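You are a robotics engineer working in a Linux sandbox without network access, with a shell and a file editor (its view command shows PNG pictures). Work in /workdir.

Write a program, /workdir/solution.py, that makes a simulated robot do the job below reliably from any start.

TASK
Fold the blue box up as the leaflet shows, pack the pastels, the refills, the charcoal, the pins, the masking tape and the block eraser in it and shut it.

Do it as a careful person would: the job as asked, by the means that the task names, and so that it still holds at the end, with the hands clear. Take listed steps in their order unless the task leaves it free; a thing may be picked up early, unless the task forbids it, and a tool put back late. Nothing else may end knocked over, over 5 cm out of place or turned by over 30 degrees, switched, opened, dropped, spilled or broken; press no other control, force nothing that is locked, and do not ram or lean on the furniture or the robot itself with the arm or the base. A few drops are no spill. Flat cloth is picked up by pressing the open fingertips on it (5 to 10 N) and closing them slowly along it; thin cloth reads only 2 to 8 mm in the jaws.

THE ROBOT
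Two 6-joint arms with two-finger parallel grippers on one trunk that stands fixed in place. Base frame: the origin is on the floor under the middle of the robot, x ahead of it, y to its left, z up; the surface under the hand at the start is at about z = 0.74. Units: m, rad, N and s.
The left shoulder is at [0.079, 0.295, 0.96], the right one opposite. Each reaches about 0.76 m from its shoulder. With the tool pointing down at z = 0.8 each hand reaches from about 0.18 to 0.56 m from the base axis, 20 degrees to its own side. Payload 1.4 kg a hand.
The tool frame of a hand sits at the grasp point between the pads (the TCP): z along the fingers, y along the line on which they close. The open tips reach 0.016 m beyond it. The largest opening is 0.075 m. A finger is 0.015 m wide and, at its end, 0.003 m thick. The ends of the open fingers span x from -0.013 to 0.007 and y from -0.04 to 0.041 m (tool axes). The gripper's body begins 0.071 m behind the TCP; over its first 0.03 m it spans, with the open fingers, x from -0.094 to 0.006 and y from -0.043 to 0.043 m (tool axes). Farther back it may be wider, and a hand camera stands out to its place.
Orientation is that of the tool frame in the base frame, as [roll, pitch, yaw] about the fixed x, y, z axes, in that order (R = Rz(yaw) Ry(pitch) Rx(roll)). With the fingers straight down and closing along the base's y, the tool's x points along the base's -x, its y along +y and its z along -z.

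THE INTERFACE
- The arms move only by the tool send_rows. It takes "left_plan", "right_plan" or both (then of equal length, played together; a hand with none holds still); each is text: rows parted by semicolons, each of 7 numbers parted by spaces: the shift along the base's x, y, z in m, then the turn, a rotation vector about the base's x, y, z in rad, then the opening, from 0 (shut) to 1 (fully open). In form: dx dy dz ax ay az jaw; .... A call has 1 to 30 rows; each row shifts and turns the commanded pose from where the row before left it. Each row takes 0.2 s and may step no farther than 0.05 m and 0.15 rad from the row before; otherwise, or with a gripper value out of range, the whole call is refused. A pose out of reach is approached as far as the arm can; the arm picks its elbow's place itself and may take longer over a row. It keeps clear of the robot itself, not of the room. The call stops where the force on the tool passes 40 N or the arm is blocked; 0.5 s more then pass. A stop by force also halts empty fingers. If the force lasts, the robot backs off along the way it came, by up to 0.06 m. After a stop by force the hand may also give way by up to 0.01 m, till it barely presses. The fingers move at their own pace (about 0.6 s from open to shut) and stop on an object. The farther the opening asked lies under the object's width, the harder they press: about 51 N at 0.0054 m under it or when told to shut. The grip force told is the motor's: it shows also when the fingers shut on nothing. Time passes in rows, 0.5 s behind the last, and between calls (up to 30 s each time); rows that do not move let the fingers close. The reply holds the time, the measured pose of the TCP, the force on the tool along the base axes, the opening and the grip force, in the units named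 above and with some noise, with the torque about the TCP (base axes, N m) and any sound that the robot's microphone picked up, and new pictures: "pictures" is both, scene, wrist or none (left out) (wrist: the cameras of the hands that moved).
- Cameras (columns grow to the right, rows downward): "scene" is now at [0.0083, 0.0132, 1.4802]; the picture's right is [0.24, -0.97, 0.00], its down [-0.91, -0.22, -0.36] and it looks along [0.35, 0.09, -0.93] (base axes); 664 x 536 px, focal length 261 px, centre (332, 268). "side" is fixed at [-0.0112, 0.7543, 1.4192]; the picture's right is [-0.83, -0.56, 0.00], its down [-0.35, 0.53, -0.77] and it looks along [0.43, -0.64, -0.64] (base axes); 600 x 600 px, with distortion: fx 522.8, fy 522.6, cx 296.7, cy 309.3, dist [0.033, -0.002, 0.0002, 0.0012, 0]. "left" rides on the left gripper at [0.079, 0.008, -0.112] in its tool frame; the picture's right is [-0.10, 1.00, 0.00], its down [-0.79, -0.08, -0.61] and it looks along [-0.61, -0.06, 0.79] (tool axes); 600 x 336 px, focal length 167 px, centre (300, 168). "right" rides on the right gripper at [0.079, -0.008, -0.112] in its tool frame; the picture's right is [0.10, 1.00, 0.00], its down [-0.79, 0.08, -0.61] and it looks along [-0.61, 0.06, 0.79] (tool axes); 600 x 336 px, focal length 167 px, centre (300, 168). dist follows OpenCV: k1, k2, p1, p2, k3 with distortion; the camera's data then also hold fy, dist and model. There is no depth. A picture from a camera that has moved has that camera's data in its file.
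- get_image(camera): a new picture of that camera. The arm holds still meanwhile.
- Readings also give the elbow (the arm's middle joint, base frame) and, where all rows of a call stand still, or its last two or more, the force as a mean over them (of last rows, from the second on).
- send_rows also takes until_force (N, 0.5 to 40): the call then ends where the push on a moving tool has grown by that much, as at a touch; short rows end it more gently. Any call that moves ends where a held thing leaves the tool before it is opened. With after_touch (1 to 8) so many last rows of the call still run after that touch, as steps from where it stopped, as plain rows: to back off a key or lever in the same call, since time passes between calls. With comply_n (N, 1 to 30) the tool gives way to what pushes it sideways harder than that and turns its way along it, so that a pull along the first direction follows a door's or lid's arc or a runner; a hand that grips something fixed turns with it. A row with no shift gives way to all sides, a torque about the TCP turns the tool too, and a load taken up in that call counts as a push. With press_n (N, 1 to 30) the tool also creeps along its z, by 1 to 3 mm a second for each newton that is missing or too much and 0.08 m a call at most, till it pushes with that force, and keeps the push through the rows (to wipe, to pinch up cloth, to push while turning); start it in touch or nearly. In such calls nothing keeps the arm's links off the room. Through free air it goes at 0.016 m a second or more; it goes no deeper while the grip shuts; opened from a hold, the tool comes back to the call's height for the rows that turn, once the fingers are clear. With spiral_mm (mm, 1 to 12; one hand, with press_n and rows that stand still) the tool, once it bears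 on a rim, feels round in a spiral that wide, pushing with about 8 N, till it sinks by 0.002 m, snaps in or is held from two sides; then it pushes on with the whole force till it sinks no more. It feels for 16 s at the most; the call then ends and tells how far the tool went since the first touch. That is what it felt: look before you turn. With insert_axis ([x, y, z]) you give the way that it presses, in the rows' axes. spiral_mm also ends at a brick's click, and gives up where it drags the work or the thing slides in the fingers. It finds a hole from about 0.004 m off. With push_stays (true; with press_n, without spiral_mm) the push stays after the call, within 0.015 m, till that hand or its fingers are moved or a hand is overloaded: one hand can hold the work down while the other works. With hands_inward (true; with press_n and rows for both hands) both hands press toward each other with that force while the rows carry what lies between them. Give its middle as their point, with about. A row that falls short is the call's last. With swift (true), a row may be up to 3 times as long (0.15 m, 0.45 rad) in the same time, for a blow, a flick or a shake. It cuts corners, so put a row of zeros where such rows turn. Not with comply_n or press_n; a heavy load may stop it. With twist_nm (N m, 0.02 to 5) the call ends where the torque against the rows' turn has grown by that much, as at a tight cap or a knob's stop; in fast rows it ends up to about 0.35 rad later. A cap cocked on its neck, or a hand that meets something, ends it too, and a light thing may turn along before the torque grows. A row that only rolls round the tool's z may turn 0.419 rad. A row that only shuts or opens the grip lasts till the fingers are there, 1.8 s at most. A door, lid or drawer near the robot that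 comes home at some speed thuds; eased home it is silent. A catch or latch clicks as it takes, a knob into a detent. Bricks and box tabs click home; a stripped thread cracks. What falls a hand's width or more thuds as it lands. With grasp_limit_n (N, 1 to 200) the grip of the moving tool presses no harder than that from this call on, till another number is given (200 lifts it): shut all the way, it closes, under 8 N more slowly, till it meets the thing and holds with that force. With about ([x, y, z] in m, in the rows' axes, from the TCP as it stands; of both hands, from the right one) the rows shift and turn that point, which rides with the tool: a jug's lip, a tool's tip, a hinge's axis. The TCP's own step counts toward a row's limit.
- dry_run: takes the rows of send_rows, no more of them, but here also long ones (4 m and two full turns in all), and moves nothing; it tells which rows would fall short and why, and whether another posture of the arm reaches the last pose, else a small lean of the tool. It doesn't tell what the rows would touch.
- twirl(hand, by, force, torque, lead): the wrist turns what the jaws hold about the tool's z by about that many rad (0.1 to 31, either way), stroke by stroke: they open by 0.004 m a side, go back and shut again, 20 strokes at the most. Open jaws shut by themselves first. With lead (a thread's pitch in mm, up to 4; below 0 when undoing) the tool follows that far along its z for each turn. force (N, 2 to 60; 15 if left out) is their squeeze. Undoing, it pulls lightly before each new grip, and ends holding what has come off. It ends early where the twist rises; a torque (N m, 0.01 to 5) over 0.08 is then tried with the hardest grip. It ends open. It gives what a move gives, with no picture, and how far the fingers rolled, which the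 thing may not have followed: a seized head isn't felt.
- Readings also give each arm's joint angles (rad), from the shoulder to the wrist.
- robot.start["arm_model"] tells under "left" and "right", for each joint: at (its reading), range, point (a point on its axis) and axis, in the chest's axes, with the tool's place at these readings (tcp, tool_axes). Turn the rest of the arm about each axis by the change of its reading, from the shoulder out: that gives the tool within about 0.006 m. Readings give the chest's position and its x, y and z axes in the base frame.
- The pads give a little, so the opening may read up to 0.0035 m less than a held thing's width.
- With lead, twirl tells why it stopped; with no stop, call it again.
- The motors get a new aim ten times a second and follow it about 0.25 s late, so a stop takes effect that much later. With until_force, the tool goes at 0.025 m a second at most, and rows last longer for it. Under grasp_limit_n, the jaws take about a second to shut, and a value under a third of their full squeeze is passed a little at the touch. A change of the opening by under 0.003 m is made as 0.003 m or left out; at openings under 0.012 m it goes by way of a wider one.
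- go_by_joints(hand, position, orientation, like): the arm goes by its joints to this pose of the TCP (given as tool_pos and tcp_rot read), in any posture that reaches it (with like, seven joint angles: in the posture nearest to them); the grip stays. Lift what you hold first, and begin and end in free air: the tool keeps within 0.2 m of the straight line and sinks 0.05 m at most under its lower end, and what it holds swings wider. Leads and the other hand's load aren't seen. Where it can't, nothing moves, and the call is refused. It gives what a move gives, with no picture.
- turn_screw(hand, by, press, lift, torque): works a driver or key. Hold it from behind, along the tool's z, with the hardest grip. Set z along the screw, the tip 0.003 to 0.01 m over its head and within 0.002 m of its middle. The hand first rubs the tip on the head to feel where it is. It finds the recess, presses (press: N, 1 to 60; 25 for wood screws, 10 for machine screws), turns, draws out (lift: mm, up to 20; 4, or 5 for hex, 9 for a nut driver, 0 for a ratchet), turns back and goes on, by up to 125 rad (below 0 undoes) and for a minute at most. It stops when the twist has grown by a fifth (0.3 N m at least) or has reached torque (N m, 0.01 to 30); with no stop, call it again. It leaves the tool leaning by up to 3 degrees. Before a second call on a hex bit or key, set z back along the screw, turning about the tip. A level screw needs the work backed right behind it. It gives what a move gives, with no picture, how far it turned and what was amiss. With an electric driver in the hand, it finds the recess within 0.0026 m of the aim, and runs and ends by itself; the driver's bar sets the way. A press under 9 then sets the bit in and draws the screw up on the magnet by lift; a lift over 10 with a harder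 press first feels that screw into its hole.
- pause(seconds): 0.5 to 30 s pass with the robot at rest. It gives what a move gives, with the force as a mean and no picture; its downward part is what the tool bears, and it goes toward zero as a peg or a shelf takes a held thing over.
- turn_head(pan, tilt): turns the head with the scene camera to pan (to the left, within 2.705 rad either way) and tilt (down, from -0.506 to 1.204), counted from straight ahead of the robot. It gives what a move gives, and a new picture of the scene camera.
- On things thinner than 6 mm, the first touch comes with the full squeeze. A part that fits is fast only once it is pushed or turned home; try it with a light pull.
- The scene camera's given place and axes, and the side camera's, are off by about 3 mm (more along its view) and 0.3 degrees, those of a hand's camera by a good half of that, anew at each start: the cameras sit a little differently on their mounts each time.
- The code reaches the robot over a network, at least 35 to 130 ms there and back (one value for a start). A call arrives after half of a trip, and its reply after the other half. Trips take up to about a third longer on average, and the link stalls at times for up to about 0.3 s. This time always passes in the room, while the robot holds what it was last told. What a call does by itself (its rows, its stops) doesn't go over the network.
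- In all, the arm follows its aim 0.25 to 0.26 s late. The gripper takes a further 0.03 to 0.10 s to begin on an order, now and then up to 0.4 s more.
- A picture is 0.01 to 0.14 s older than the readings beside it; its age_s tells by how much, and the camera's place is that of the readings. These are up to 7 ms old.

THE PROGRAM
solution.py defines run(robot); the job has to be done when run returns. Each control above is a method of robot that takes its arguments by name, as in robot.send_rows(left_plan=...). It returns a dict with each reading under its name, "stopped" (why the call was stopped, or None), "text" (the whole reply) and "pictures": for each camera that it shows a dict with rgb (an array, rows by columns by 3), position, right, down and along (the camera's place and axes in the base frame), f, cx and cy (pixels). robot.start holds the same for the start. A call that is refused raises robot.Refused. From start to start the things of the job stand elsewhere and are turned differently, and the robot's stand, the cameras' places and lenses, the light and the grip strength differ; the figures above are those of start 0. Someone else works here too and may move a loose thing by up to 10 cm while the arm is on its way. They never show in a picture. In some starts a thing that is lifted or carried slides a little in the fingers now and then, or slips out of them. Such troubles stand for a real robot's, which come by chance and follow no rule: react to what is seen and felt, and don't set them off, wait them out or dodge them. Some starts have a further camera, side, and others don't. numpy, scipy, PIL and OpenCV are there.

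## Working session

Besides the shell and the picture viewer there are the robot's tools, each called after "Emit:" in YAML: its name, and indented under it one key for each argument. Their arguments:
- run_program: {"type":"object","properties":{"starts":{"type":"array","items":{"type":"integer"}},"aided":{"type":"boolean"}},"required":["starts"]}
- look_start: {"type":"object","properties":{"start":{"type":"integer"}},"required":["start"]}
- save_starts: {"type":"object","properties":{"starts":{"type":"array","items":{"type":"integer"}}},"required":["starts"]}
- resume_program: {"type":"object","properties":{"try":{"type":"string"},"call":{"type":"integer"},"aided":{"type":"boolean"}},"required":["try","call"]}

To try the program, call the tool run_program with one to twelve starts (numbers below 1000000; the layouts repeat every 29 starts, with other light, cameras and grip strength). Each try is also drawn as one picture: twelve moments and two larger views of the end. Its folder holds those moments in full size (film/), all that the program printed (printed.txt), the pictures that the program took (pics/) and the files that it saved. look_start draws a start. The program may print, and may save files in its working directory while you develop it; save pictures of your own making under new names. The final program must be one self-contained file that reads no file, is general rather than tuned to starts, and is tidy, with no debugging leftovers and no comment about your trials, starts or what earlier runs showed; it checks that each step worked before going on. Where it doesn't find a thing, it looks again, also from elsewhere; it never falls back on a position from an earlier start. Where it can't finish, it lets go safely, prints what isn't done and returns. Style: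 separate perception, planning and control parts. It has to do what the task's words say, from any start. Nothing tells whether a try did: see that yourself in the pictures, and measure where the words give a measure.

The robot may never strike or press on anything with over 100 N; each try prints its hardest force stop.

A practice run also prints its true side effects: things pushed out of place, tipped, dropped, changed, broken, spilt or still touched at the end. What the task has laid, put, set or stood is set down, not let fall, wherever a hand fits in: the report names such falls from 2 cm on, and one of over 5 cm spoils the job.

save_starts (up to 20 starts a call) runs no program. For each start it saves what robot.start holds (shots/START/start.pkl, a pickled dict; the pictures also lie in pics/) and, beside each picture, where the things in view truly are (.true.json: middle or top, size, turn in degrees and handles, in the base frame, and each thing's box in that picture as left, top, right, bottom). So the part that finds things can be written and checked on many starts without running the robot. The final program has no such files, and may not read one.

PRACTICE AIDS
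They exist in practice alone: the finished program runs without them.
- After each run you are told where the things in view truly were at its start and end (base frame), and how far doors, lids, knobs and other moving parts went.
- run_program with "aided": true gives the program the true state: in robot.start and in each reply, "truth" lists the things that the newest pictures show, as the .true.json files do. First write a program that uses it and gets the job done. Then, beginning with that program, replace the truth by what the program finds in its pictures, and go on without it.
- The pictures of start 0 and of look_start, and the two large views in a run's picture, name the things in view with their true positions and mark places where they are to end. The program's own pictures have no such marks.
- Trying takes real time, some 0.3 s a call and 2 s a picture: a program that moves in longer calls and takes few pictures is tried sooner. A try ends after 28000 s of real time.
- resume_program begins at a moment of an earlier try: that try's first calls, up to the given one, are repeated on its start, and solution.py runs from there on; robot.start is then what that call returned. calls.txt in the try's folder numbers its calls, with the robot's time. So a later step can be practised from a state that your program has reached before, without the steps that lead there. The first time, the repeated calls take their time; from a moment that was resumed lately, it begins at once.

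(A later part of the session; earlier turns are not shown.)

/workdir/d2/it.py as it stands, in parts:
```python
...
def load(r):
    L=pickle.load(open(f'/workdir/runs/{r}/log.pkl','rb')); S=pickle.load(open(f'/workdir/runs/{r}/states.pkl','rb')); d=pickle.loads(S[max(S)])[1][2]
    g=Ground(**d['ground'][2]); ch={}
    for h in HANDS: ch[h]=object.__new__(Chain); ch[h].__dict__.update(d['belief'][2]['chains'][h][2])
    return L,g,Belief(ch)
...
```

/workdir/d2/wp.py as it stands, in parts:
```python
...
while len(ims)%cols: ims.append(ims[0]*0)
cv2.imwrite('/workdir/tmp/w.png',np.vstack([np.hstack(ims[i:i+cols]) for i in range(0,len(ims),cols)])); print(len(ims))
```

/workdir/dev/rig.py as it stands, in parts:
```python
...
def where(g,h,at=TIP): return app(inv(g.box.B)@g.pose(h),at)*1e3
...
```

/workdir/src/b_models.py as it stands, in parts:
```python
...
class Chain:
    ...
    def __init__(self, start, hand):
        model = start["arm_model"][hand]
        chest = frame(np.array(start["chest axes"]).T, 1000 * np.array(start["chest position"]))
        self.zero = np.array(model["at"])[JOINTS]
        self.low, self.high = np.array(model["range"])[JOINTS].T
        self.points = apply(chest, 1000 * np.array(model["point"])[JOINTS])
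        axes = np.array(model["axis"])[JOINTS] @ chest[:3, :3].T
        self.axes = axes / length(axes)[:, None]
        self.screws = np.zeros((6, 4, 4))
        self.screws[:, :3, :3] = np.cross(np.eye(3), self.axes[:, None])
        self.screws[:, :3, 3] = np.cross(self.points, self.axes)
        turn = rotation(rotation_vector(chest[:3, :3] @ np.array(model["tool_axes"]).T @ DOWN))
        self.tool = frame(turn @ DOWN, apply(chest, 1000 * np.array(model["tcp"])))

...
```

```bash
cd /workdir && grep -n "^class \|^def \|    def " src/e_planning.py; ls runs/136_start246/pics | grep png | sed -n 1,140p | tr '\n' ' '
```

```text
5:class Waypoint(NamedTuple):
13:    def shifted(self, u=0, v=0, z=0):
16:    def opened(self, gap):
19:    def on(self, box):
26:    def wrench(self):
30:def hand_at(point, yaw=0, tilt=0, roll=0, gap=0, force=ZERO, at=TIP, moment=ZERO):
43:class Way:
48:    def keys(self):
52:    def partner_keys(self):
56:    def footing(self):
60:    def brinks(self):
64:    def drift(self):
70:class Straddle(Way):
77:    def __post_init__(self):
85:class Pinch(Straddle):
90:    def pose(self, inset, height, gap, roll, opening, press=0, share=0):
97:    def above(self):
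100:    def lowered(self, height, press=0):
104:    def drawing(self, waypoint):
108:    def shut(self):
112:    def inset(self, tool, gap):
115:    def rolling(self, inset, gap):
119:    def leaving(self, inset, gap, held):
124:    def keys(self):
127:    def footing(self):
130:    def brinks(self):
133:    def drift(self):
138:class Sweep(Straddle):
144:    def pose(self, out, height, force=ZERO):
149:    def at_angle(self, angle, effort=1):
164:    def beside(self, off, up):
167:    def above(self):
170:    def stages(self):
175:    def urged(self, angle, extra):
180:    def lag(self, tool, angle):
184:    def leaving(self):
188:    def keys(self):
193:class EarTurn(Way):
202:    def pose(self, turn, gap, height=HEIGHT, place=None):
209:    def around(self, height=HEIGHT):
213:    def turning(self, start, end):
216:    def keys(self):
224:def is_raised(strip):
228:def strip_point(angles, beyond):
236:class Crack(Way):
247:    def pose(self, point, slope, gap=0, moment=0, force=(0, 0)):
254:    def along(self, angles, beyond, gap=0, moment=None):
261:    def bending(self, start, end, beyond, moment):
266:    def taken(self):
270:    def approach(self):
284:    def regripping(self):
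292:    def beyond(tool):
297:    def bend(tool):
301:    def keys(self):
308:class Tuck(Way):
313:    def pose(self, point, gap, roll, force=(0, 0)):
317:    def behind(self, point, push=0):
321:    def over(self, total):
329:    def clamp(self, height, press=0):
332:    def start(self):
335:    def raising(self):
339:    def rolling(self):
343:    def keys(self):
349:class Press(Way):
355:    def pose(self, height=47, press=0):
358:    def keys(self):
363:class WallGrip(Way):
370:    def pose(self, height=27, gap=0):
376:    def keys(self):
381:class Drag(Way):
387:    def pair(self, height=CARD, press=0):
391:    def keys(self):
394:    def partner_keys(self):
397:    def footing(self):
401:def lid_point(back, lid, along, flap=0, down=0, out=0):
409:class LidWay(Way):
417:    def holding(self, height=27, gap=0, force=(0, 0), moment=0):
421:    def partner_keys(self):
426:class LidLift(LidWay):
429:    def pose(self, back, down=21, gap=0, lift=0):
436:    def keys(self):
442:class LidPush(LidWay):
445:    def pose(self, back, off=0, push=0):
451:    def keys(self):
457:class LidClose(LidWay):
461:    def spanning(self, back, lid, push=0, slant=0, off=12, out=0, brace=0):
476:    def backstop(self, roll, push, off=0):
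480:    def pointing(self, point, force=(0, 0)):
483:    def on_flap(self, lid, flap, push, down, out=2):
486:    def start(self):
489:    def raising(self):
497:    def handing_over(self):
502:    def lowering(self):
507:    def withdrawing(self):
510:    def ready(self):
513:    def tucking(self):
520:    def pressing(self):
525:    def _pairs(self):
530:    def keys(self):
533:    def partner_keys(self):
538:class Grasp(Way):
550:    def width(self):
553:    def pose(self, spare):
561:    def above(self):
564:    def keys(self):
569:class Stow(Way):
576:    def pose(self, height=0, spare=7):
580:    def keys(self):
584:def lid_ways(kind, angles, tilts):
589:def pinches(name, angles):
598:def sweeps(name, angle, peak):
604:def ear_turns(name, angles, peak):
610:def cracks(angles):
614:def tucks():
618:def presses(v):
624:def grips_to_slide(box):
635:def is_upright(angles):
640:def is_inside(spot):
644:def offset(item, spot, other):
650:def is_clear(item, spot):
656:def is_stowed(item, spot, packed):
671:def slabs(shapes):
683:def off_card(points, found, radii=0):
688:def off_things(waypoint, found):
694:def off_trunk(balls):
699:def apart(balls, others):
705:def poses_of(waypoints):
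710:class Plan:
719:class Planner:
723:    def __init__(self, belief, ground):
727:    def _reach(self, hand, poses, gaps):
734:    def arrange(self, ways, shapes=(), spots=(), press=0, moves=0):
745:    def _best(self, boxes, grips, costs, ways, shapes, spots, press):
775:    def _outline(self):
780:    def _hazard(self, way, places):
786:    def _room_of(self, way, places):
803:    def _holds(spots, press, shapes):
812:    def _reach_holds(self, hand, place, holds, shapes):
825:    def _places(self):
850:    def blocker(self, item, spots):
858:    def stows(self, item, spots, wedge=0):
879:    def _grasps(self, hand, item, spot, turns, found):
892:    def route(self, hand, postures, goal, gap):
899:        def room(angles):
905:        def raised(angles, by):
908:        def worth(nodes):
915:    def overlooks(self, x, y):
926:    def lookouts(self, names, cameras):
000_left.png 000_right.png 000_scene.png 000_side.png 002_scene.png 003_scene.png 005_left.png 006_right.png 009_left.png 010_right.png 012_left.png 013_right.png 016_left.png 028_left.png 034_left.png 040_left.png 046_left.png 052_left.png 057_left.png 072_left.png 074_scene.png 075_scene.png 078_right.png 082_left.png 090_right.png 106_left.png 109_left.png 116_left.png 120_left.png 134_right.png 136_right.png 145_left.png 163_left.png 167_right.png 171_left.png 174_right.png 178_left.png 185_right.png 201_left.png 205_right.png 208_left.png 216_right.png 231_right.png 234_left.png 241_right.png 255_right.png 257_right.png 263_left.png 276_right.png 278_right.png 283_left.png 297_left.png 300_left.png 312_right.png 316_left.png 323_left.png 326_right.png 337_right.png 341_left.png 348_left.png 350_left.png 355_right.png 358_right.png 368_right.png 372_left.png 379_left.png 381_left.png 386_right.png 406_right.png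 410_left.png 412_left.png 418_right.png 447_right.png 450_left.png 456_right.png 476_right.png 479_left.png 484_right.png 500_right.png 503_left.png 505_scene.png 506_scene.png 508_left.png 511_right.png 513_right.png 524_left.png 528_right.png 534_right.png 537_left.png 547_left.png 550_right.png 556_left.png 568_left.png 571_right.png 577_right.png 580_left.png 591_left.png 594_right.png 600_left.png 606_left.png 617_left.png 619_left.png 629_left.png 632_right.png 637_left.png 641_left.png 653_left.png 655_scene.png 656_scene.png 657_scene.png 658_scene.png 659_scene.png 660_scene.png 661_scene.png 662_scene.png 663_scene.png 664_scene.png 665_scene.png 666_scene.png 667_scene.png 668_scene.png 669_scene.png 670_scene.png 671_scene.png 672_scene.png 673_scene.png 674_scene.png 675_scene.png 676_scene.png 677_scene.png 678_scene.png 
```

```bash
cd /workdir && sed -n 1,135p src/e_planning.py; sed -n 360,400p src/e_planning.py; sed -n 620,850p src/e_planning.py
```

```text
# ======================================================================================
# Planning
# ======================================================================================

class Waypoint(NamedTuple):
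    """A pose of the tool, its opening, and the load that its point `at` puts on the work."""
    pose: np.ndarray
    gap: float
    force: np.ndarray = ZERO
    at: np.ndarray = TIP
    moment: np.ndarray = ZERO

    def shifted(self, u=0, v=0, z=0):
        return Waypoint(frame(origin=(u, v, z)) @ self.pose, self.gap, at=self.at)

    def opened(self, gap):
        return self._replace(gap=gap)

    def on(self, box):
        """From the box frame to the base frame."""
        turn = box.pose[:3, :3]
        return self._replace(pose=box.pose @ self.pose, force=turn @ self.force,
                             moment=turn @ self.moment)

    @property
    def wrench(self):
        return np.r_[self.force, np.cross(self.pose[:3, :3] @ self.at, self.force) + self.moment]


def hand_at(point, yaw=0, tilt=0, roll=0, gap=0, force=ZERO, at=TIP, moment=ZERO):
    """The tool with its point `at` on a point; the fingers lean by tilt toward the yaw."""
    turn, at = about(Z, yaw) @ about(Y, -tilt) @ about(X, roll) @ DOWN, np.array(at, float)
    return Waypoint(frame(turn, point - turn @ at), gap, np.array(force, float), at, moment)


PARKED = {hand: Waypoint(frame(DOWN, (250, 450 * SIDE[hand], 1000)), OPEN) for hand in HANDS}
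HOVER = 72          # height from which the fingertips come down, over the walls


# ---- the ways to do each fold, in the box frame --------------------------------------

@dataclass
class Way:
    """One way to do a step.  Its cost is in mm of clearance that it is worth giving up."""
    hand: str
    cost: float

    def keys(self):
        """Waypoints that stand for the whole motion."""
        raise NotImplementedError

    def partner_keys(self):
        """What the other hand does meanwhile, key by key."""
        return []

    def footing(self):
        """Points that need the table under them."""
        return np.empty((0, 3))

    def brinks(self):
        """Points that may be over the table or beyond it, but not right at its edge."""
        return np.empty((0, 3))

    def drift(self):
        """How far the box slides over the table meanwhile."""
        return ZERO


@dataclass
class Straddle(Way):
    """The fingers stand on either side of a panel; sense tells which one is outside."""
    name: str
    angle: float
    offset: float
    sense: int

    def __post_init__(self):
        self.panel = PANELS[self.name]
        self.origin = np.r_[self.panel.hinge, 0] + self.offset * self.panel.axis
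        self.yaw = self.panel.outward - 90 * self.sense
        self.span = self.panel.depth * cos(self.angle)


@dataclass
class Pinch(Straddle):
    """Lifts a flat panel: one finger presses inside its crease, the other takes up its edge."""
    roll: float
    INSET, PRESS, DRAW, LEVEL = 7, 23, 6, -3.2

    def pose(self, inset, height, gap, roll, opening, press=0, share=0):
        back = 3 * (roll > 0)
        point = self.origin - (inset + back * cos(roll)) * self.panel.across + height * Z
        inner = np.array([0, -self.sense * (gap / 2 + back), TIP[2]])
        waypoint = hand_at(point, self.yaw, 0, self.sense * roll, opening, -press * Z, inner)
        return waypoint._replace(at=inner + self.sense * gap * share * Y)

    def above(self):
        return self.pose(10, HOVER, OPEN, 0, OPEN)

    def lowered(self, height, press=0):
        gap = self.INSET + self.span + 9
        return self.pose(self.INSET, height, gap, self.LEVEL, gap, press, 0.45)

    def drawing(self, waypoint):
        """With a pull that bears the outer finger harder on the edge."""
        return waypoint._replace(force=waypoint.force - self.DRAW * self.panel.across)

    def shut(self):
        return self.drawing(self.pose(self.INSET - 1, CARD, self.INSET + self.span - 1, self.LEVEL, 0,
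                                      self.PRESS, 0.45))

    def inset(self, tool, gap):
        return (self.origin - apply(tool, [0, -self.sense * gap / 2, TIP[2]])) @ self.panel.across

    def rolling(self, inset, gap):
        return [self.drawing(self.pose(inset, CARD, gap, roll, 0, self.PRESS - 3))
                for roll in np.linspace(0, self.roll, 10)]

    def leaving(self, inset, gap, held):
        """The fingers open wide only once the lower one is off the card."""
        return [self.pose(inset, 6, gap + 10, self.roll, held + 7)] * 3 + [
            self.pose(inset, 8, gap + 20, self.roll, OPEN), self.pose(15, 14, OPEN, 0, OPEN), self.above()]

    def keys(self):
        return [self.above(), self.lowered(CARD), self.leaving(self.INSET, self.span + 7, 0)[3]]

    def footing(self):
        return np.array([self.origin - 4 * self.panel.across])

    def brinks(self):
        return np.array([self.origin + (self.span + 3) * self.panel.across])

    def drift(self):
        return -16 * self.panel.across



@dataclass
class WallGrip(Way):
    """Takes an upright wall from above."""
    name: str
    offset: float
    sense: int
    tilt: float

    def pose(self, height=27, gap=0):
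        panel = PANELS[self.name]
        middle = np.r_[panel.hinge, height] + self.offset * panel.axis
        middle -= 3.3 * (self.name == "front") * panel.across
        return hand_at(middle, panel.outward - 90 * self.sense, self.tilt, gap=gap)

    def keys(self):
        return [self.pose(HOVER, 48), self.pose()]


@dataclass
class Drag(Way):
    """Both hands press on the flat blank, far apart."""
    offset: float
    turn: float
    SPOTS = {"left": 225, "right": -100}

    def pair(self, height=CARD, press=0):
        return [hand_at([self.offset, self.SPOTS[hand], height], self.turn - 22 * SIDE[hand], 10, 0, 15,
                        -press * Z, TIP_CORNER) for hand in HANDS]

    def keys(self):
        return [self.pair(HOVER)[0], self.pair()[0]]

    def partner_keys(self):
        return [self.pair(HOVER)[1], self.pair()[1]]

    def footing(self):
        return np.array([[self.offset - 10, v, 0] for v in self.SPOTS.values()])


    return [Press(hand, cost, v, yaw, tilt) for hand in HANDS
            for cost, yaw, tilt in ((0, 90, 0), (1, -90, 0), (7, 0, 0), (12, 0, 10))]


def grips_to_slide(box):
    if box.angles["back"] > 60:     # the lid covers the walls
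        return []
    names = [side for side in SIDES if box.angles[side] > 72] + ["front"] * is_upright(box.angles)
    if not names:
        return [Drag("left", abs(offset + 30) / 20, offset, -box.yaw / 2) for offset in (-60, -30, 0, 30)]
    return [WallGrip(hand, abs(offset) / 20 + tilt / 10 + 3 * (name in SIDES), name, offset, sense, tilt)
            for name in names for hand in HANDS for offset in (0, -35, 35) for sense in (1, -1)
            for tilt in (0, 15)]


def is_upright(angles):
    """Left to itself, the front wall stands only with its inner wall down."""
    return bool(angles["front"] > 83)


def is_inside(spot):
    return bool((abs(spot[:2, 3]) < (95, 70)).all())


def offset(item, spot, other):
    """By how much an item has shifted and turned between two spots."""
    turn = 0 if item.round else abs(wrap(heading(spot[:2, 0]) - heading(other[:2, 0]), 180))
    return length(spot[:2, 3] - other[:2, 3]), turn


def is_clear(item, spot):
    """Whether an item in the box leaves room for the lid's wings and flap."""
    extent = np.full(2, item.size[0] / 2) if item.round else abs(spot[:2, :2]) @ item.size[:2] / 2
    return bool((abs(spot[:2, 3] - (0, 6)) + extent < (87, 65)).all())


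def is_stowed(item, spot, packed):
    """Whether it leaves room as well for the items that are not packed yet."""
    points = lattice(*(np.linspace(-size / 2, size / 2, 21) for size in item.size[:2]), [0])
    points = apply(spot, points[item.outside(*points.T[:2]) < 0.1])[:, :2]
    return is_clear(item, spot) and all(
        abs(spot[1, 3] - item.slot[1]) < 7 and other.outside(*(points - other.slot).T).min() > 0
        for other in ITEMS if other not in packed)


# ---- room ----------------------------------------------------------------------------

AMPLE = 20          # clearance beyond which more is no better
NO_ROOM = -99.0


def slabs(shapes):
    """The panels that stand off the table in any of these shapes: (frames, centres, half sizes)."""
    found = []
    for angles in shapes:
        for name, fold in panel_frames(angles).items():
            if fold[2, 2] < 0.98 or fold[2, 3] > 6 or name == "flap":
                corners = np.array(PANELS[name].outline)
                found.append((invert(fold), np.r_[corners.min(0) + corners.max(0), CARD] / 2,
                              np.r_[np.ptp(corners, axis=0), CARD] / 2))
    return found


def off_card(points, found, radii=0):
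    return np.min([(length(np.maximum(abs(apply(fold, points) - centre) - half, 0)) - radii).min(-1)
                   for fold, centre, half in found], axis=0)


def off_things(waypoint, found):
    """How near the hand comes to any of these slabs."""
    fingers = [finger_points(waypoint.gap, side, range(0, 73, 4)) for side in (1, -1)]
    return off_card(apply(waypoint.pose, np.vstack([HAND_BODY] + fingers)), found)


def off_trunk(balls):
    """From the platform that carries the arms."""
    return (length(np.maximum(balls[..., [0, 2]] - (170, 868), 0)) - RADII).min(-1)


def apart(balls, others):
    squares = ((balls ** 2).sum(-1)[..., None] + (others ** 2).sum(-1)[..., None, :]
               - 2 * balls @ others.swapaxes(-1, -2))
    return (np.sqrt(abs(squares)) - RADII - RADII[:, None]).min((-1, -2))


def poses_of(waypoints):
    return np.array([w.pose for w in waypoints]), np.array([w.gap for w in waypoints], float)


@dataclass
class Plan:
    score: float = NO_ROOM
    room: float = NO_ROOM
    box: Box = None             # where the box has to lie
    way: Way = None
    hold: Waypoint = None       # of the other hand, which presses the box on the table
    grip: Way = None            # by which the box is slid there


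class Planner:
    """Chooses where the box lies, which hand does what, and how the arms get there."""
    STATION = np.array([375, -75, 0])

    def __init__(self, belief, ground):
        self.chains = {hand: belief.true_chain(hand) for hand in HANDS}
        self.as_read, self.box, self.ground = belief.chains, belief.box, ground

    def _reach(self, hand, poses, gaps):
        """The room that an arm has at each of these poses, and its balls as the robot's own guard sees them."""
        angles, miss = self.chains[hand].solve(poses)
        balls = arm_balls(self.as_read[hand], angles, gaps)
        room = np.minimum(150 * self.chains[hand].slack(angles), off_trunk(balls) + 4)
        return np.where(miss < 0.5, room, NO_ROOM), balls

    def arrange(self, ways, shapes=(), spots=(), press=0, moves=0):
        """The best of these ways, with a hold on one of the spots if there are any.

        The more often the box has been moved for it, the less room will do.
        """
        best = self._best([self.box], [None], [0], ways, shapes, spots, press)
        if best.room - self._hazard(ways[0], self.box.pose[None])[0] >= (12, 7, 3, -np.inf)[moves]:
            return best
        moved = self._best(*self._places(), ways, shapes, spots, press)
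        return max(best, moved, key=lambda plan: plan.score)

    def _best(self, boxes, grips, costs, ways, shapes, spots, press):
        best = Plan()
        if not boxes:
            return best
        places = np.array([box.pose for box in boxes])
        rooms, balls = zip(*(self._room_of(way, places) for way in ways))
        rooms = np.minimum(rooms, AMPLE)
        charges = np.add.outer([way.cost for way in ways], costs + self._hazard(ways[0], places))
        holds = self._holds(spots, press, shapes) if len(spots) else None
        reached = {}
        for flat in np.argsort(charges - rooms, axis=None)[:400]:
            w, p = np.unravel_index(flat, rooms.shape)
            room, hold, charge = rooms[w, p], None, charges[w, p]
            if room - charge <= best.score:
                break
            if holds:
                key = (OTHER[ways[w].hand], p)
                if key not in reached:
                    reached[key] = self._reach_holds(key[0], places[p], holds, shapes)
                own, own_balls, index = reached[key]
                if not len(index):
                    continue
                own = np.minimum(own, apart(own_balls[:, None], balls[w][p]).min(1) - 12).clip(None, room)
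                choice = np.argmax(own - holds[1][index])
                room, hold, charge = own[choice], holds[0][index[choice]], charge + holds[1][index[choice]]
            if room - charge > best.score:
                best = Plan(room - charge, room, boxes[p], ways[w], hold, grips[p])
        return best

    @cached_property
    def _outline(self):
        """Points of the box that are low enough to meet other things."""
        points = mark_places(self.box.placed(0, 0, 0), np.arange(0, len(MARK_PANEL), 3))[0] - TABLE * Z
        return points[points[:, 2] < 24]

    def _hazard(self, way, places):
        """By how much the box would push other things, or stand out over the table's edge."""
        ends = places @ frame(origin=way.drift())
        push = 4 - self.ground.room(apply(ends, self._outline)).min(1)
        return push.clip(0) + (self.ground.edge + 40 - ends[:, 0, 3]).clip(0)

    def _room_of(self, way, places):
        poses, gaps = poses_of(way.keys())
        room, balls = self._reach(way.hand, places[:, None] @ poses, gaps)
        if way.partner_keys():
            others, other_gaps = poses_of(way.partner_keys())
            other, other_balls = self._reach(OTHER[way.hand], places[:, None] @ others, other_gaps)
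            room = np.min([room, other, apart(balls, other_balls) - 6], axis=0)
        room = room.min(1)
        points = np.vstack([apply(pose, finger_points(gap, side, (0, 20)))
                            for pose, gap in zip(poses, gaps) for side in (1, -1)])
        for low, spare in ((points[points[:, 2] < 8], 8), (points[points[:, 2] < 26], 24)):
            room = np.minimum(room, self.ground.room(apply(places, low)).min(1, initial=AMPLE) + spare)
        footing, brinks = (apply(places, points)[..., 0] - self.ground.edge
                           for points in (way.footing(), way.brinks()))
        return np.c_[room, 1.5 * np.c_[footing, abs(brinks)] - 6].min(1), balls

    @staticmethod
    def _holds(spots, press, shapes):
        """Waypoints that press on the spots, what each costs, and its room among the panels."""
        choices = lattice(range(len(spots)), range(-140, 141, 14), (0, 12, 22, 32, 42, 51))
        holds = [hand_at(np.r_[spots[int(k)], CARD], yaw, tilt, 0, 15, -press * Z, TIP_CORNER)
                 for k, yaw, tilt in choices]
        room = 2 * off_card(apply(poses_of(holds)[0], hand_points(15)), slabs(shapes)) + 4
        keep = room > 8
        return list(itertools.compress(holds, keep)), (choices @ [0.4, 0, 0.05])[keep], room[keep]

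    def _reach_holds(self, hand, place, holds, shapes):
        poses = poses_of(holds[0])[0]
        room, balls = self._reach(hand, place @ poses, 15)
        index = np.flatnonzero((room > 4) & (apply(place @ poses, TIP)[:, 0] > self.ground.edge + 15))
        if not len(index):
            return room[index], balls[index], index
        above = self._reach(hand, frame(origin=HOVER * Z) @ place @ poses[index], 15)[0]
        links = off_card(apply(invert(place), balls[index, 8:]), slabs(shapes), RADII[8:])
        body = apply(place @ poses[index], HAND_BODY)
        rooms = [room[index], holds[2][index], above + 6, 2 * links + 4, off_trunk(balls[index]) - 5,
                 self.ground.clearance(body).min(1) - 4, body[..., 2].min(1) - TABLE + 12]
        return np.min(rooms, axis=0), balls[index], index

    def _places(self):
        """Where the box can be slid to: the boxes, the grips for it, and what each costs."""
        here = np.array([self.box.x, self.box.y, self.box.yaw])
        places = lattice(range(335, 476, 10), range(-195, 76, 15), range(-40, 41, 8))
        places = places[places[:, 0] > self.ground.edge + 65]
        least = min(10, self.ground.room(apply(self.box.pose, self._outline)).min())
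        tight = np.zeros(len(places))
        for share in (1, 0.5, 0.25, 0.75, 0.12):
            poses = np.array([self.box.placed(*(here + share * (place - here))).pose for place in places])
            points = apply(poses.reshape(-1, 4, 4), self._outline)
            tight = np.maximum(tight, (10 if share == 1 else least) - self.ground.room(points).min(1))
            keep = (tight < 10) & (points[..., 0].max(1) < self.ground.limit + 5)
            places, tight = places[keep], tight[keep]
        boxes = [self.box.placed(*place) for place in places]
        poses = np.array([box.pose for box in [self.box] + boxes])
        grips = [grip for grip in grips_to_slide(self.box) if self._room_of(grip, poses[:1])[0][0] > 4]
        if not grips or not boxes:
            return [], [], []
        rooms = np.array([self._room_of(grip, poses)[0] for grip in grips])
        rooms = np.minimum(rooms[:, 1:], rooms[:, :1]).clip(None, AMPLE)
        choice = (rooms - [[grip.cost] for grip in grips]).argmax(0)
        costs = 3 + 1.2 * tight + length((places - self.STATION) * [1, 1, 3]) / 25
        good = np.flatnonzero(rooms[choice, np.arange(len(boxes))] > 4)
        return [boxes[k] for k in good], [grips[choice[k]] for k in good], costs[good]

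    def blocker(self, item, spots):
```

```bash
cd /workdir && cat > d2/pp.py <<'E'
# pp.py run cam from to [cols] [crop]: sheet of a run's own pictures
import sys,glob,cv2,numpy as np,os
run,cam,a,b=sys.argv[1],sys.argv[2],int(sys.argv[3]),int(sys.argv[4]); cols=int(sys.argv[5]) if len(sys.argv)>5 else 4
crop=eval(sys.argv[6]) if len(sys.argv)>6 else None
ims=[]
for f in sorted(glob.glob('/workdir/runs/%s/pics/*.png'%run),key=lambda f:int(os.path.basename(f).split('_')[0])):
    n,c=os.path.basename(f)[:-4].split('_')
    if a<=int(n)<=b and (c==cam or cam=='hands' and c in('left','right')):
        im=cv2.imread(f)
        if c in('left','right'): im=im[::-1,::-1]
        if crop: im=im[crop[1]:crop[3],crop[0]:crop[2]]
        im=cv2.resize(im,(1400//cols,int(1400//cols*im.shape[0]/im.shape[1])),interpolation=cv2.INTER_AREA); cv2.putText(im,n+' '+c,(3,14),0,.45,(0,255,255),1); ims.append(im)
while len(ims)%cols: ims.append(ims[0]*0)
cv2.imwrite('/workdir/tmp/w.png',np.vstack([np.hstack(ims[i:i+cols]) for i in range(0,len(ims),cols)])); print(len(ims))
E
python3 d2/pp.py 136_start246 hands 10 180 4
```

```text
28
```

View /workdir/tmp/w.png

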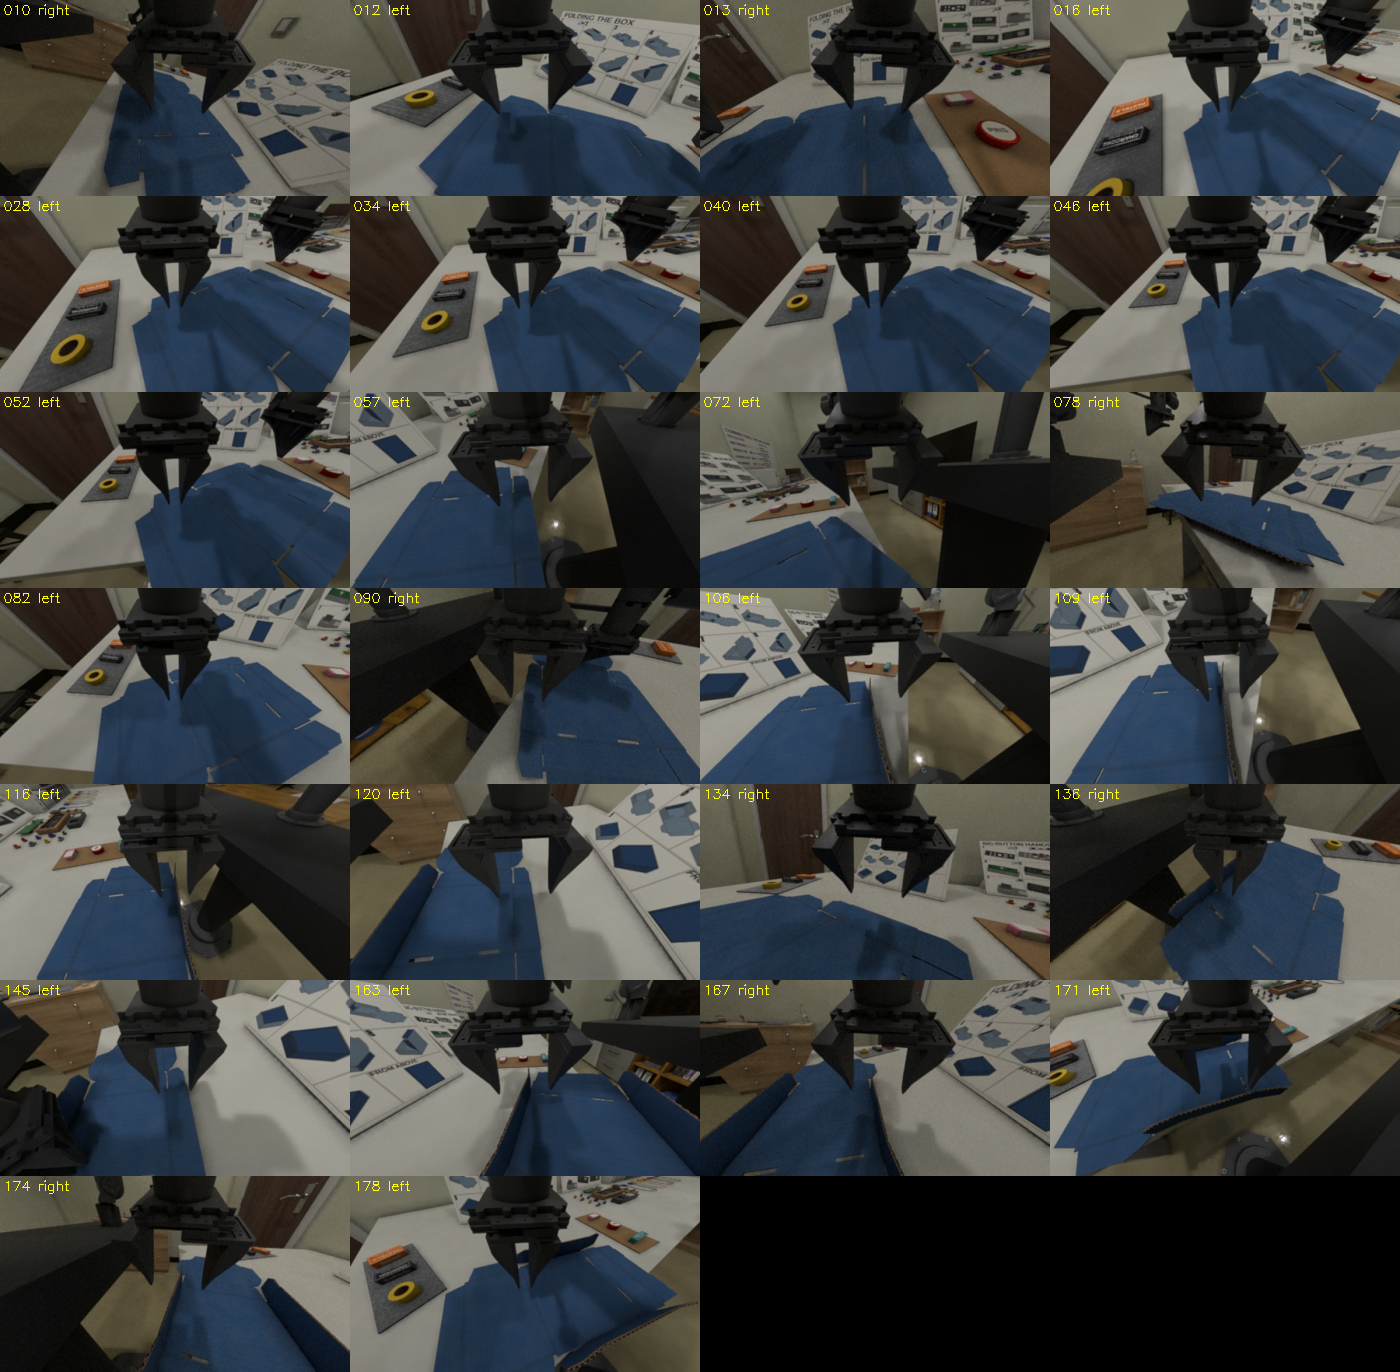

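```bash
cd /workdir && cat runs/136_start246/pics/178_left.json; cat > d2/td.py <<'E'
# td.py run cam from to [cols]: a run's own pictures laid flat on the table (x up, y left)
import sys,glob,cv2,numpy as np,os,json
run,cam,a,b=sys.argv[1],sys.argv[2],int(sys.argv[3]),int(sys.argv[4]); cols=int(sys.argv[5]) if len(sys.argv)>5 else 4
ims=[]; W=1400//cols; H=int(W*0.6); s=1.0/W
ys,xs=np.meshgrid(0.55-np.arange(W)*s,0.8-np.arange(H)*s)
P=np.dstack([xs,ys,np.full_like(xs,0.742)])
for f in sorted(glob.glob('/workdir/runs/%s/pics/*.png'%run),key=lambda f:int(os.path.basename(f).split('_')[0])):
    n,c=os.path.basename(f)[:-4].split('_')
    if a<=int(n)<=b and (c==cam or cam=='all' and c!='side'):
        im=cv2.imread(f); j=json.load(open(f[:-4]+'.json')); j=j.get('camera',j)
        D=P-np.array(j['position']); z=D@np.array(j['along']); zz=np.where(z>0.02,z,np.nan)
        u=(D@np.array(j['right']))/zz*j['f']+j['cx']; v=(D@np.array(j['down']))/zz*j['f']+j['cy']
        o=cv2.remap(im,np.nan_to_num(u,nan=-9).astype('f4'),np.nan_to_num(v,nan=-9).astype('f4'),cv2.INTER_LINEAR)
        o=cv2.convertScaleAbs(o,alpha=1.3)
        for x in np.arange(0.3,0.8,0.1):
            for y in np.arange(-0.4,0.51,0.1): cv2.circle(o,(int((0.55-y)/s),int((0.8-x)/s)),1,(0,0,255),-1)
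        cv2.putText(o,n+' '+c,(3,14),0,.45,(0,255,255),1); ims.append(o)
while len(ims)%cols: ims.append(ims[0]*0)
cv2.imwrite('/workdir/tmp/w.png',np.vstack([np.hstack(ims[i:i+cols]) for i in range(0,len(ims),cols)])); print(len(ims))
E
python3 d2/td.py 136_start246 all 160 345 4
```

```text
{"position": [0.3285, 0.2085, 0.9304], "right": [0.4637, 0.8858, -0.015], "down": [0.6814, -0.3457, 0.6452], "along": [0.5663, -0.3094, -0.7638], "f": 167.4, "cx": 300.0, "cy": 168.0, "age_s": 0.027}28
```

View /workdir/tmp/w.png

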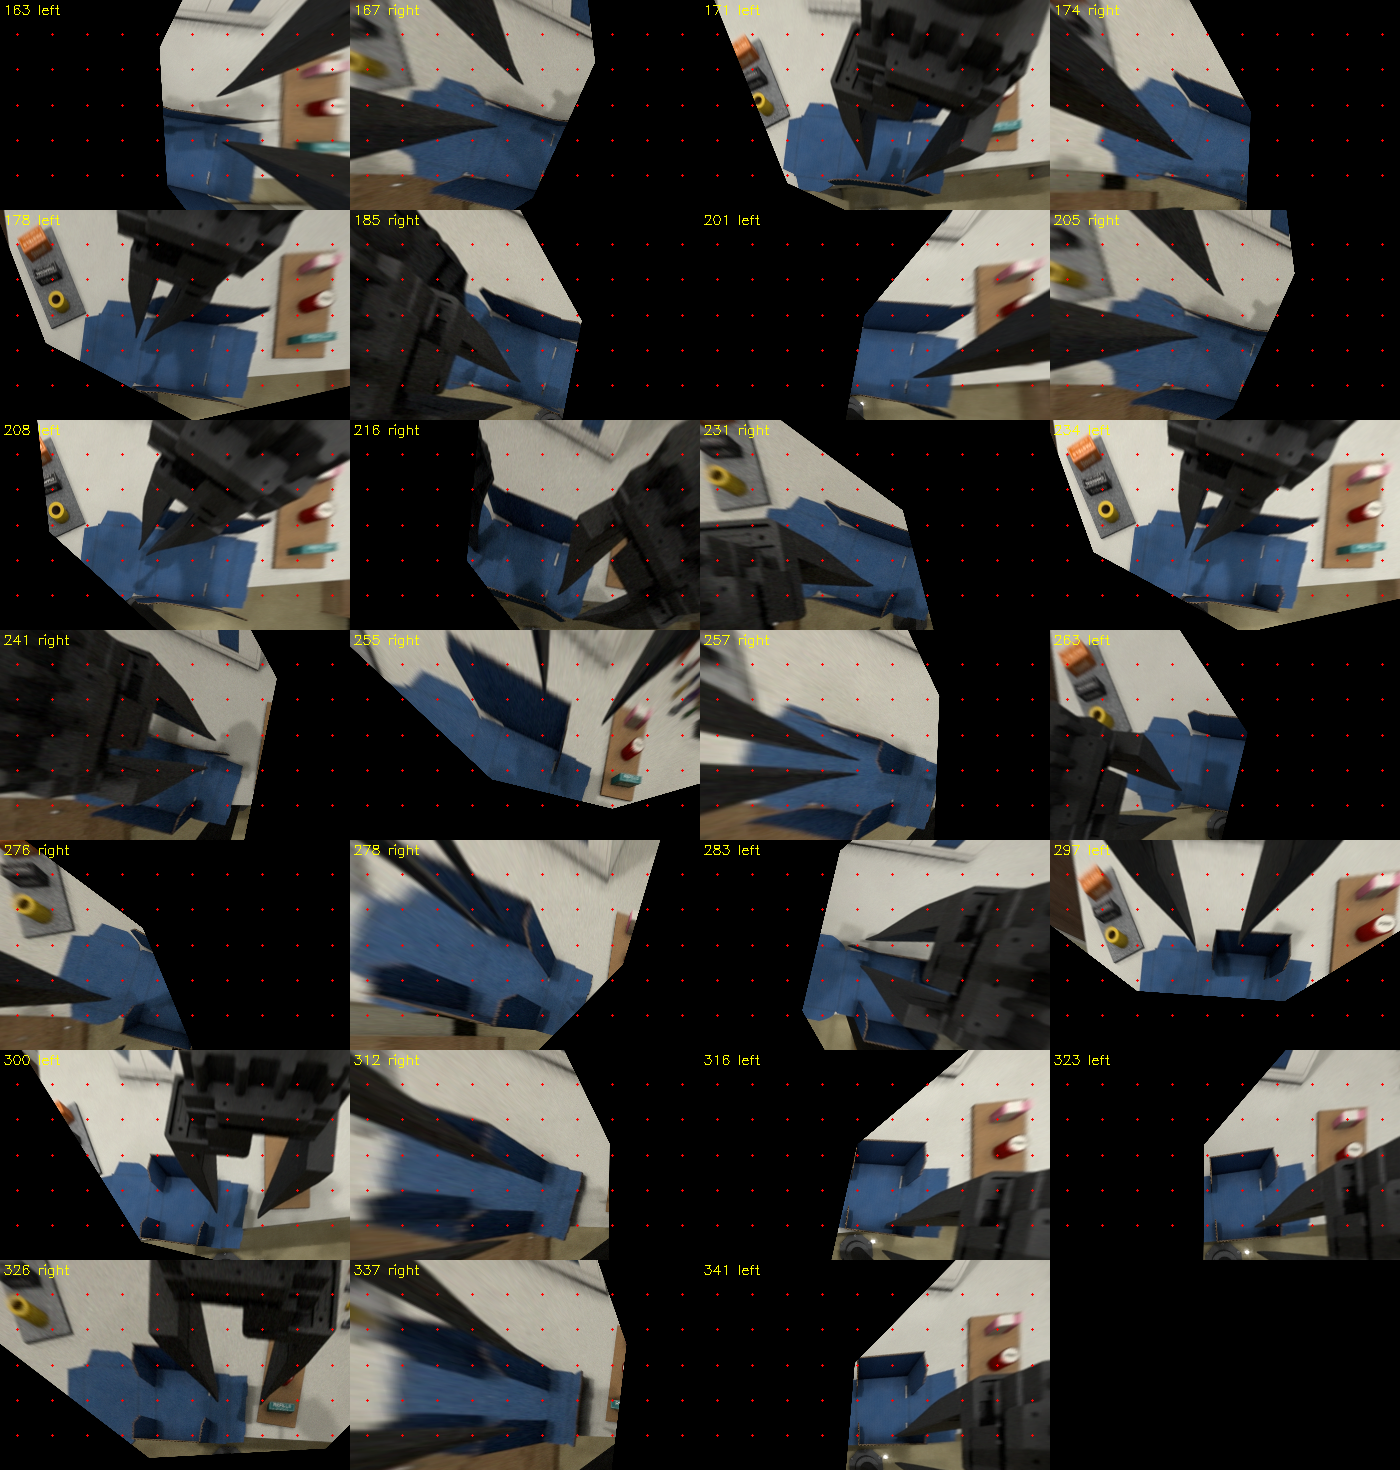

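```bash
cd /workdir && python3 d2/td.py 136_start246 all 3 165 4
```

```text
28
```

View /workdir/tmp/w.png

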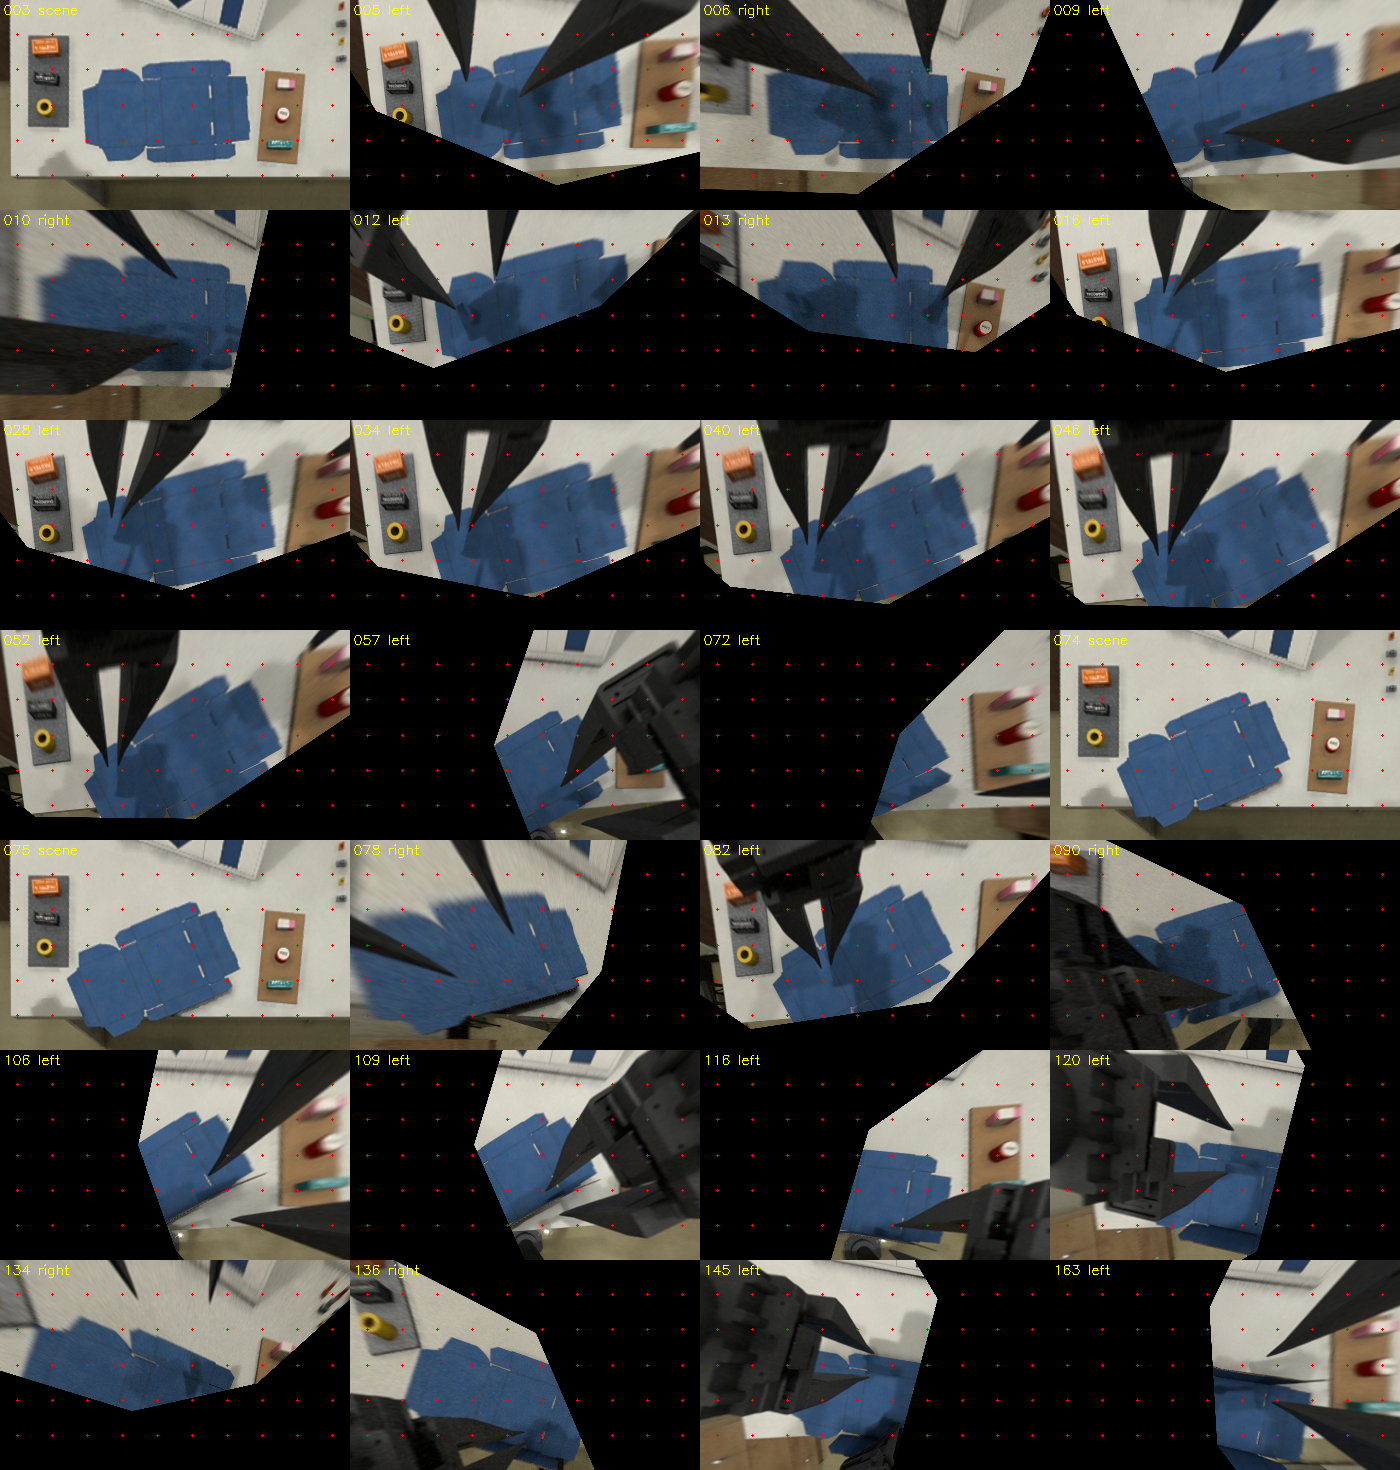

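```bash
cd /workdir && grep -n "class Ground" -A95 src/*.py | cut -d- -f3- | sed 's/^[0-9]*[-:]//' | head -150; grep -n "^class View" -A50 src/c_perception.py | cut -c1-130; cat d2/st.py; sed -n 88,125p runs/136_start246/calls.txt | tr '\n' ';'
```

```text
src/c_perception.py:546:class Ground:
    """Where the box may lie."""
    edge: float             # x of the table's near edge
    limit: float            # x up to which the blank lay, so that nothing stands in the way
    distance: np.ndarray    # on the map: how far it is to the next other thing

    def room(self, points):
        rows = np.rint((points[..., 0] - MAP_X[0]) / MAP_STEP).astype(int)
        columns = np.rint((points[..., 1] - MAP_Y[0]) / MAP_STEP).astype(int)
        return self.distance[rows.clip(0, len(MAP_X) - 1), columns.clip(0, len(MAP_Y) - 1)]

    def clearance(self, points):
        """How far points keep from the other things, beside them or above."""
        return np.maximum(self.room(points), points[..., 2] - TABLE - 24)

    def level(self, point):
        """The height at which a thing lies: on a pad, or else on the box or the table."""
        return TABLE + (5 if self.room(point) < 0 else 2)


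def signed_distance(taken):
    outside, inside = (cv2.distanceTransform(mask, cv2.DIST_L2, 5) for mask in (1 - taken, taken))
    return MAP_STEP * (outside - inside + taken - 0.5)


def survey_ground(view, box):
    colour = from_above(view.colour, view.camera, MAP_X, MAP_Y, TABLE + 2)
    card = from_above(render(view.camera, box, 1)[0], view.camera, MAP_X, MAP_Y, TABLE + 2) > 0.2
    card = cv2.dilate(card.astype(np.uint8), np.ones((5, 5), np.uint8))
    bare = (colour.min(2) > 0.55) & (np.ptp(colour, axis=2) < 0.2 * colour.max(2))
    taken = cv2.morphologyEx((~bare & (card == 0)).astype(np.uint8), cv2.MORPH_OPEN, np.ones((3, 3)))
    ahead = abs(MAP_Y - box.y) < 300
    bright = cv2.erode((bare & (colour.min(2) > 0.72)).astype(np.uint8), np.ones((3, 3)))
    edge = np.percentile(MAP_X[bright[:, ahead].argmax(0)], 30) - MAP_STEP
    taken[MAP_X < edge + 12] = 0
    return Ground(edge, box.corners()[:, 0].max(), signed_distance(taken))
167:class View:
168-    """A picture, its camera, and which of its pixels show blue card or the robot."""
169-
170-    def __init__(self, name, picture, belief, postures):
171-        self.name = name
172-        axes = np.array([picture["right"], picture["down"], picture["along"]], float).T
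173-        left, _, right = np.linalg.svd(axes)
174-        self.told = Camera(frame(left @ right, 1000 * np.array(picture["position"])), picture["f"],
175-                           np.array([picture["cx"], picture["cy"]]) - 0.5, picture["rgb"].shape[:2])
176-        self.link, self.noise, pivot = belief.camera_link(name, postures.get(name, [None])[0])
177-        self.pivot = self.told.pose[:3, 3] if pivot is None else pivot
178-        self.camera = self.moved(self.link @ belief.mean)
179-        self.colour = balanced(picture["rgb"])
180-        smooth = blur(self.colour, 0.6)
181-        blueness = (smooth[..., 2] - smooth[..., 0]) / (smooth.sum(2) + 0.15)
182-        self.blue = np.clip((blueness - 0.04) / 0.14, 0, 1)
183-        self.free = free_of_arms(self.camera, name, belief, postures)
184-
185-    def moved(self, twist):
186-        return replace(self.told, pose=twisted(twist, self.pivot) @ self.told.pose)
187-
188-
189-def balanced(rgb):
190-    """The picture scaled so that the white table reads about (1, 1, 1)."""
191-    image = rgb.astype(np.float32)
192-    some = blur(image, 1.5)[::4, ::4].reshape(-1, 3)
193-    grey = some[np.ptp(some, axis=1) < 0.25 * some.max(1)]
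194-    grey = grey if len(grey) > 50 else some
195-    bright = grey[grey.sum(1) >= np.percentile(grey.sum(1), 80)]
196-    return image / np.median(bright, axis=0)
197-
198-
199-def free_of_arms(camera, name, belief, postures):
200-    """1 where no arm can be in the picture."""
201-    hidden = np.zeros(camera.shape, np.uint8)
202-    to_camera = invert(camera.pose)
203-    for hand, (angles, gap) in postures.items():
204-        tool = to_camera @ belief.tool_pose(hand, angles)
205-        parts = [finger_points(gap, side, (0, 36, 80)) for side in (1, -1)] + [PALM * [1, 1.3, 1]]
206-        if hand != name:
207-            parts.append(HAND_BODY[len(PALM):])
208-            balls = apply(to_camera, arm_balls(belief.chains[hand], angles, gap))
209-            for ball, radius in zip(balls[8:], RADII[8:] + 8):
210-                if ball[2] > radius:
211-                    cv2.circle(hidden, camera.flatten(ball).astype(int).tolist(),
212-                               int(radius * camera.focal * np.linalg.norm(ball) / ball[2] ** 2), 1, -1)
213-        for points in parts:
214-            local = apply(tool, points)
215-            if (local[:, 2] > 20).sum() > 2:
216-                hull = cv2.convexHull(camera.flatten(local[local[:, 2] > 20]).astype(np.int32))
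217-                cv2.fillConvexPoly(hidden, hull, 1)
exec(open('/workdir/d2/off.py').read()); exec(open('/workdir/d2/hooks.py').read().split("def _dump")[0].split("_call=Rig.call")[0])
_h=open('/workdir/d2/hooks.py').read(); exec(_h[_h.index('def _load'):_h.index('_STATES={}')])
def state(run,n):
    d=pickle.load(open(f'/workdir/runs/{run}/states.pkl','rb')); k=max(x for x in d if x<=n); step,c=pickle.loads(d[k]); c=_load(c); c.rig.belief=c.belief
    for h in HANDS: c.rig.arms[h].chain=c.belief.chains[h]
    return c
88 152.6 s get_image;89 153.9 s send_rows;90 155.7 s send_rows;91 156.7 s send_rows;92 160.9 s send_rows;93 162.7 s send_rows;94 162.8 s get_image;95 169.7 s send_rows;96 170.9 s send_rows;97 170.9 s get_image;98 172.4 s send_rows;99 173.4 s send_rows;100 174.4 s send_rows;101 175.8 s send_rows;102 177.0 s send_rows;103 178.6 s send_rows;104 179.6 s send_rows;105 182.3 s send_rows;106 184.3 s send_rows;107 190.9 s send_rows;108 195.6 s send_rows;109 195.7 s get_image;110 200.9 s send_rows;111 201.0 s get_image;112 202.5 s send_rows;113 203.5 s send_rows;114 204.5 s send_rows;115 205.9 s send_rows;116 207.1 s send_rows;117 213.5 s send_rows;118 213.6 s get_image;119 214.9 s send_rows;120 215.9 s send_rows;121 216.9 s send_rows;122 218.1 s send_rows;123 221.0 s send_rows;124 222.0 s send_rows;125 223.2 s send_rows;
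```

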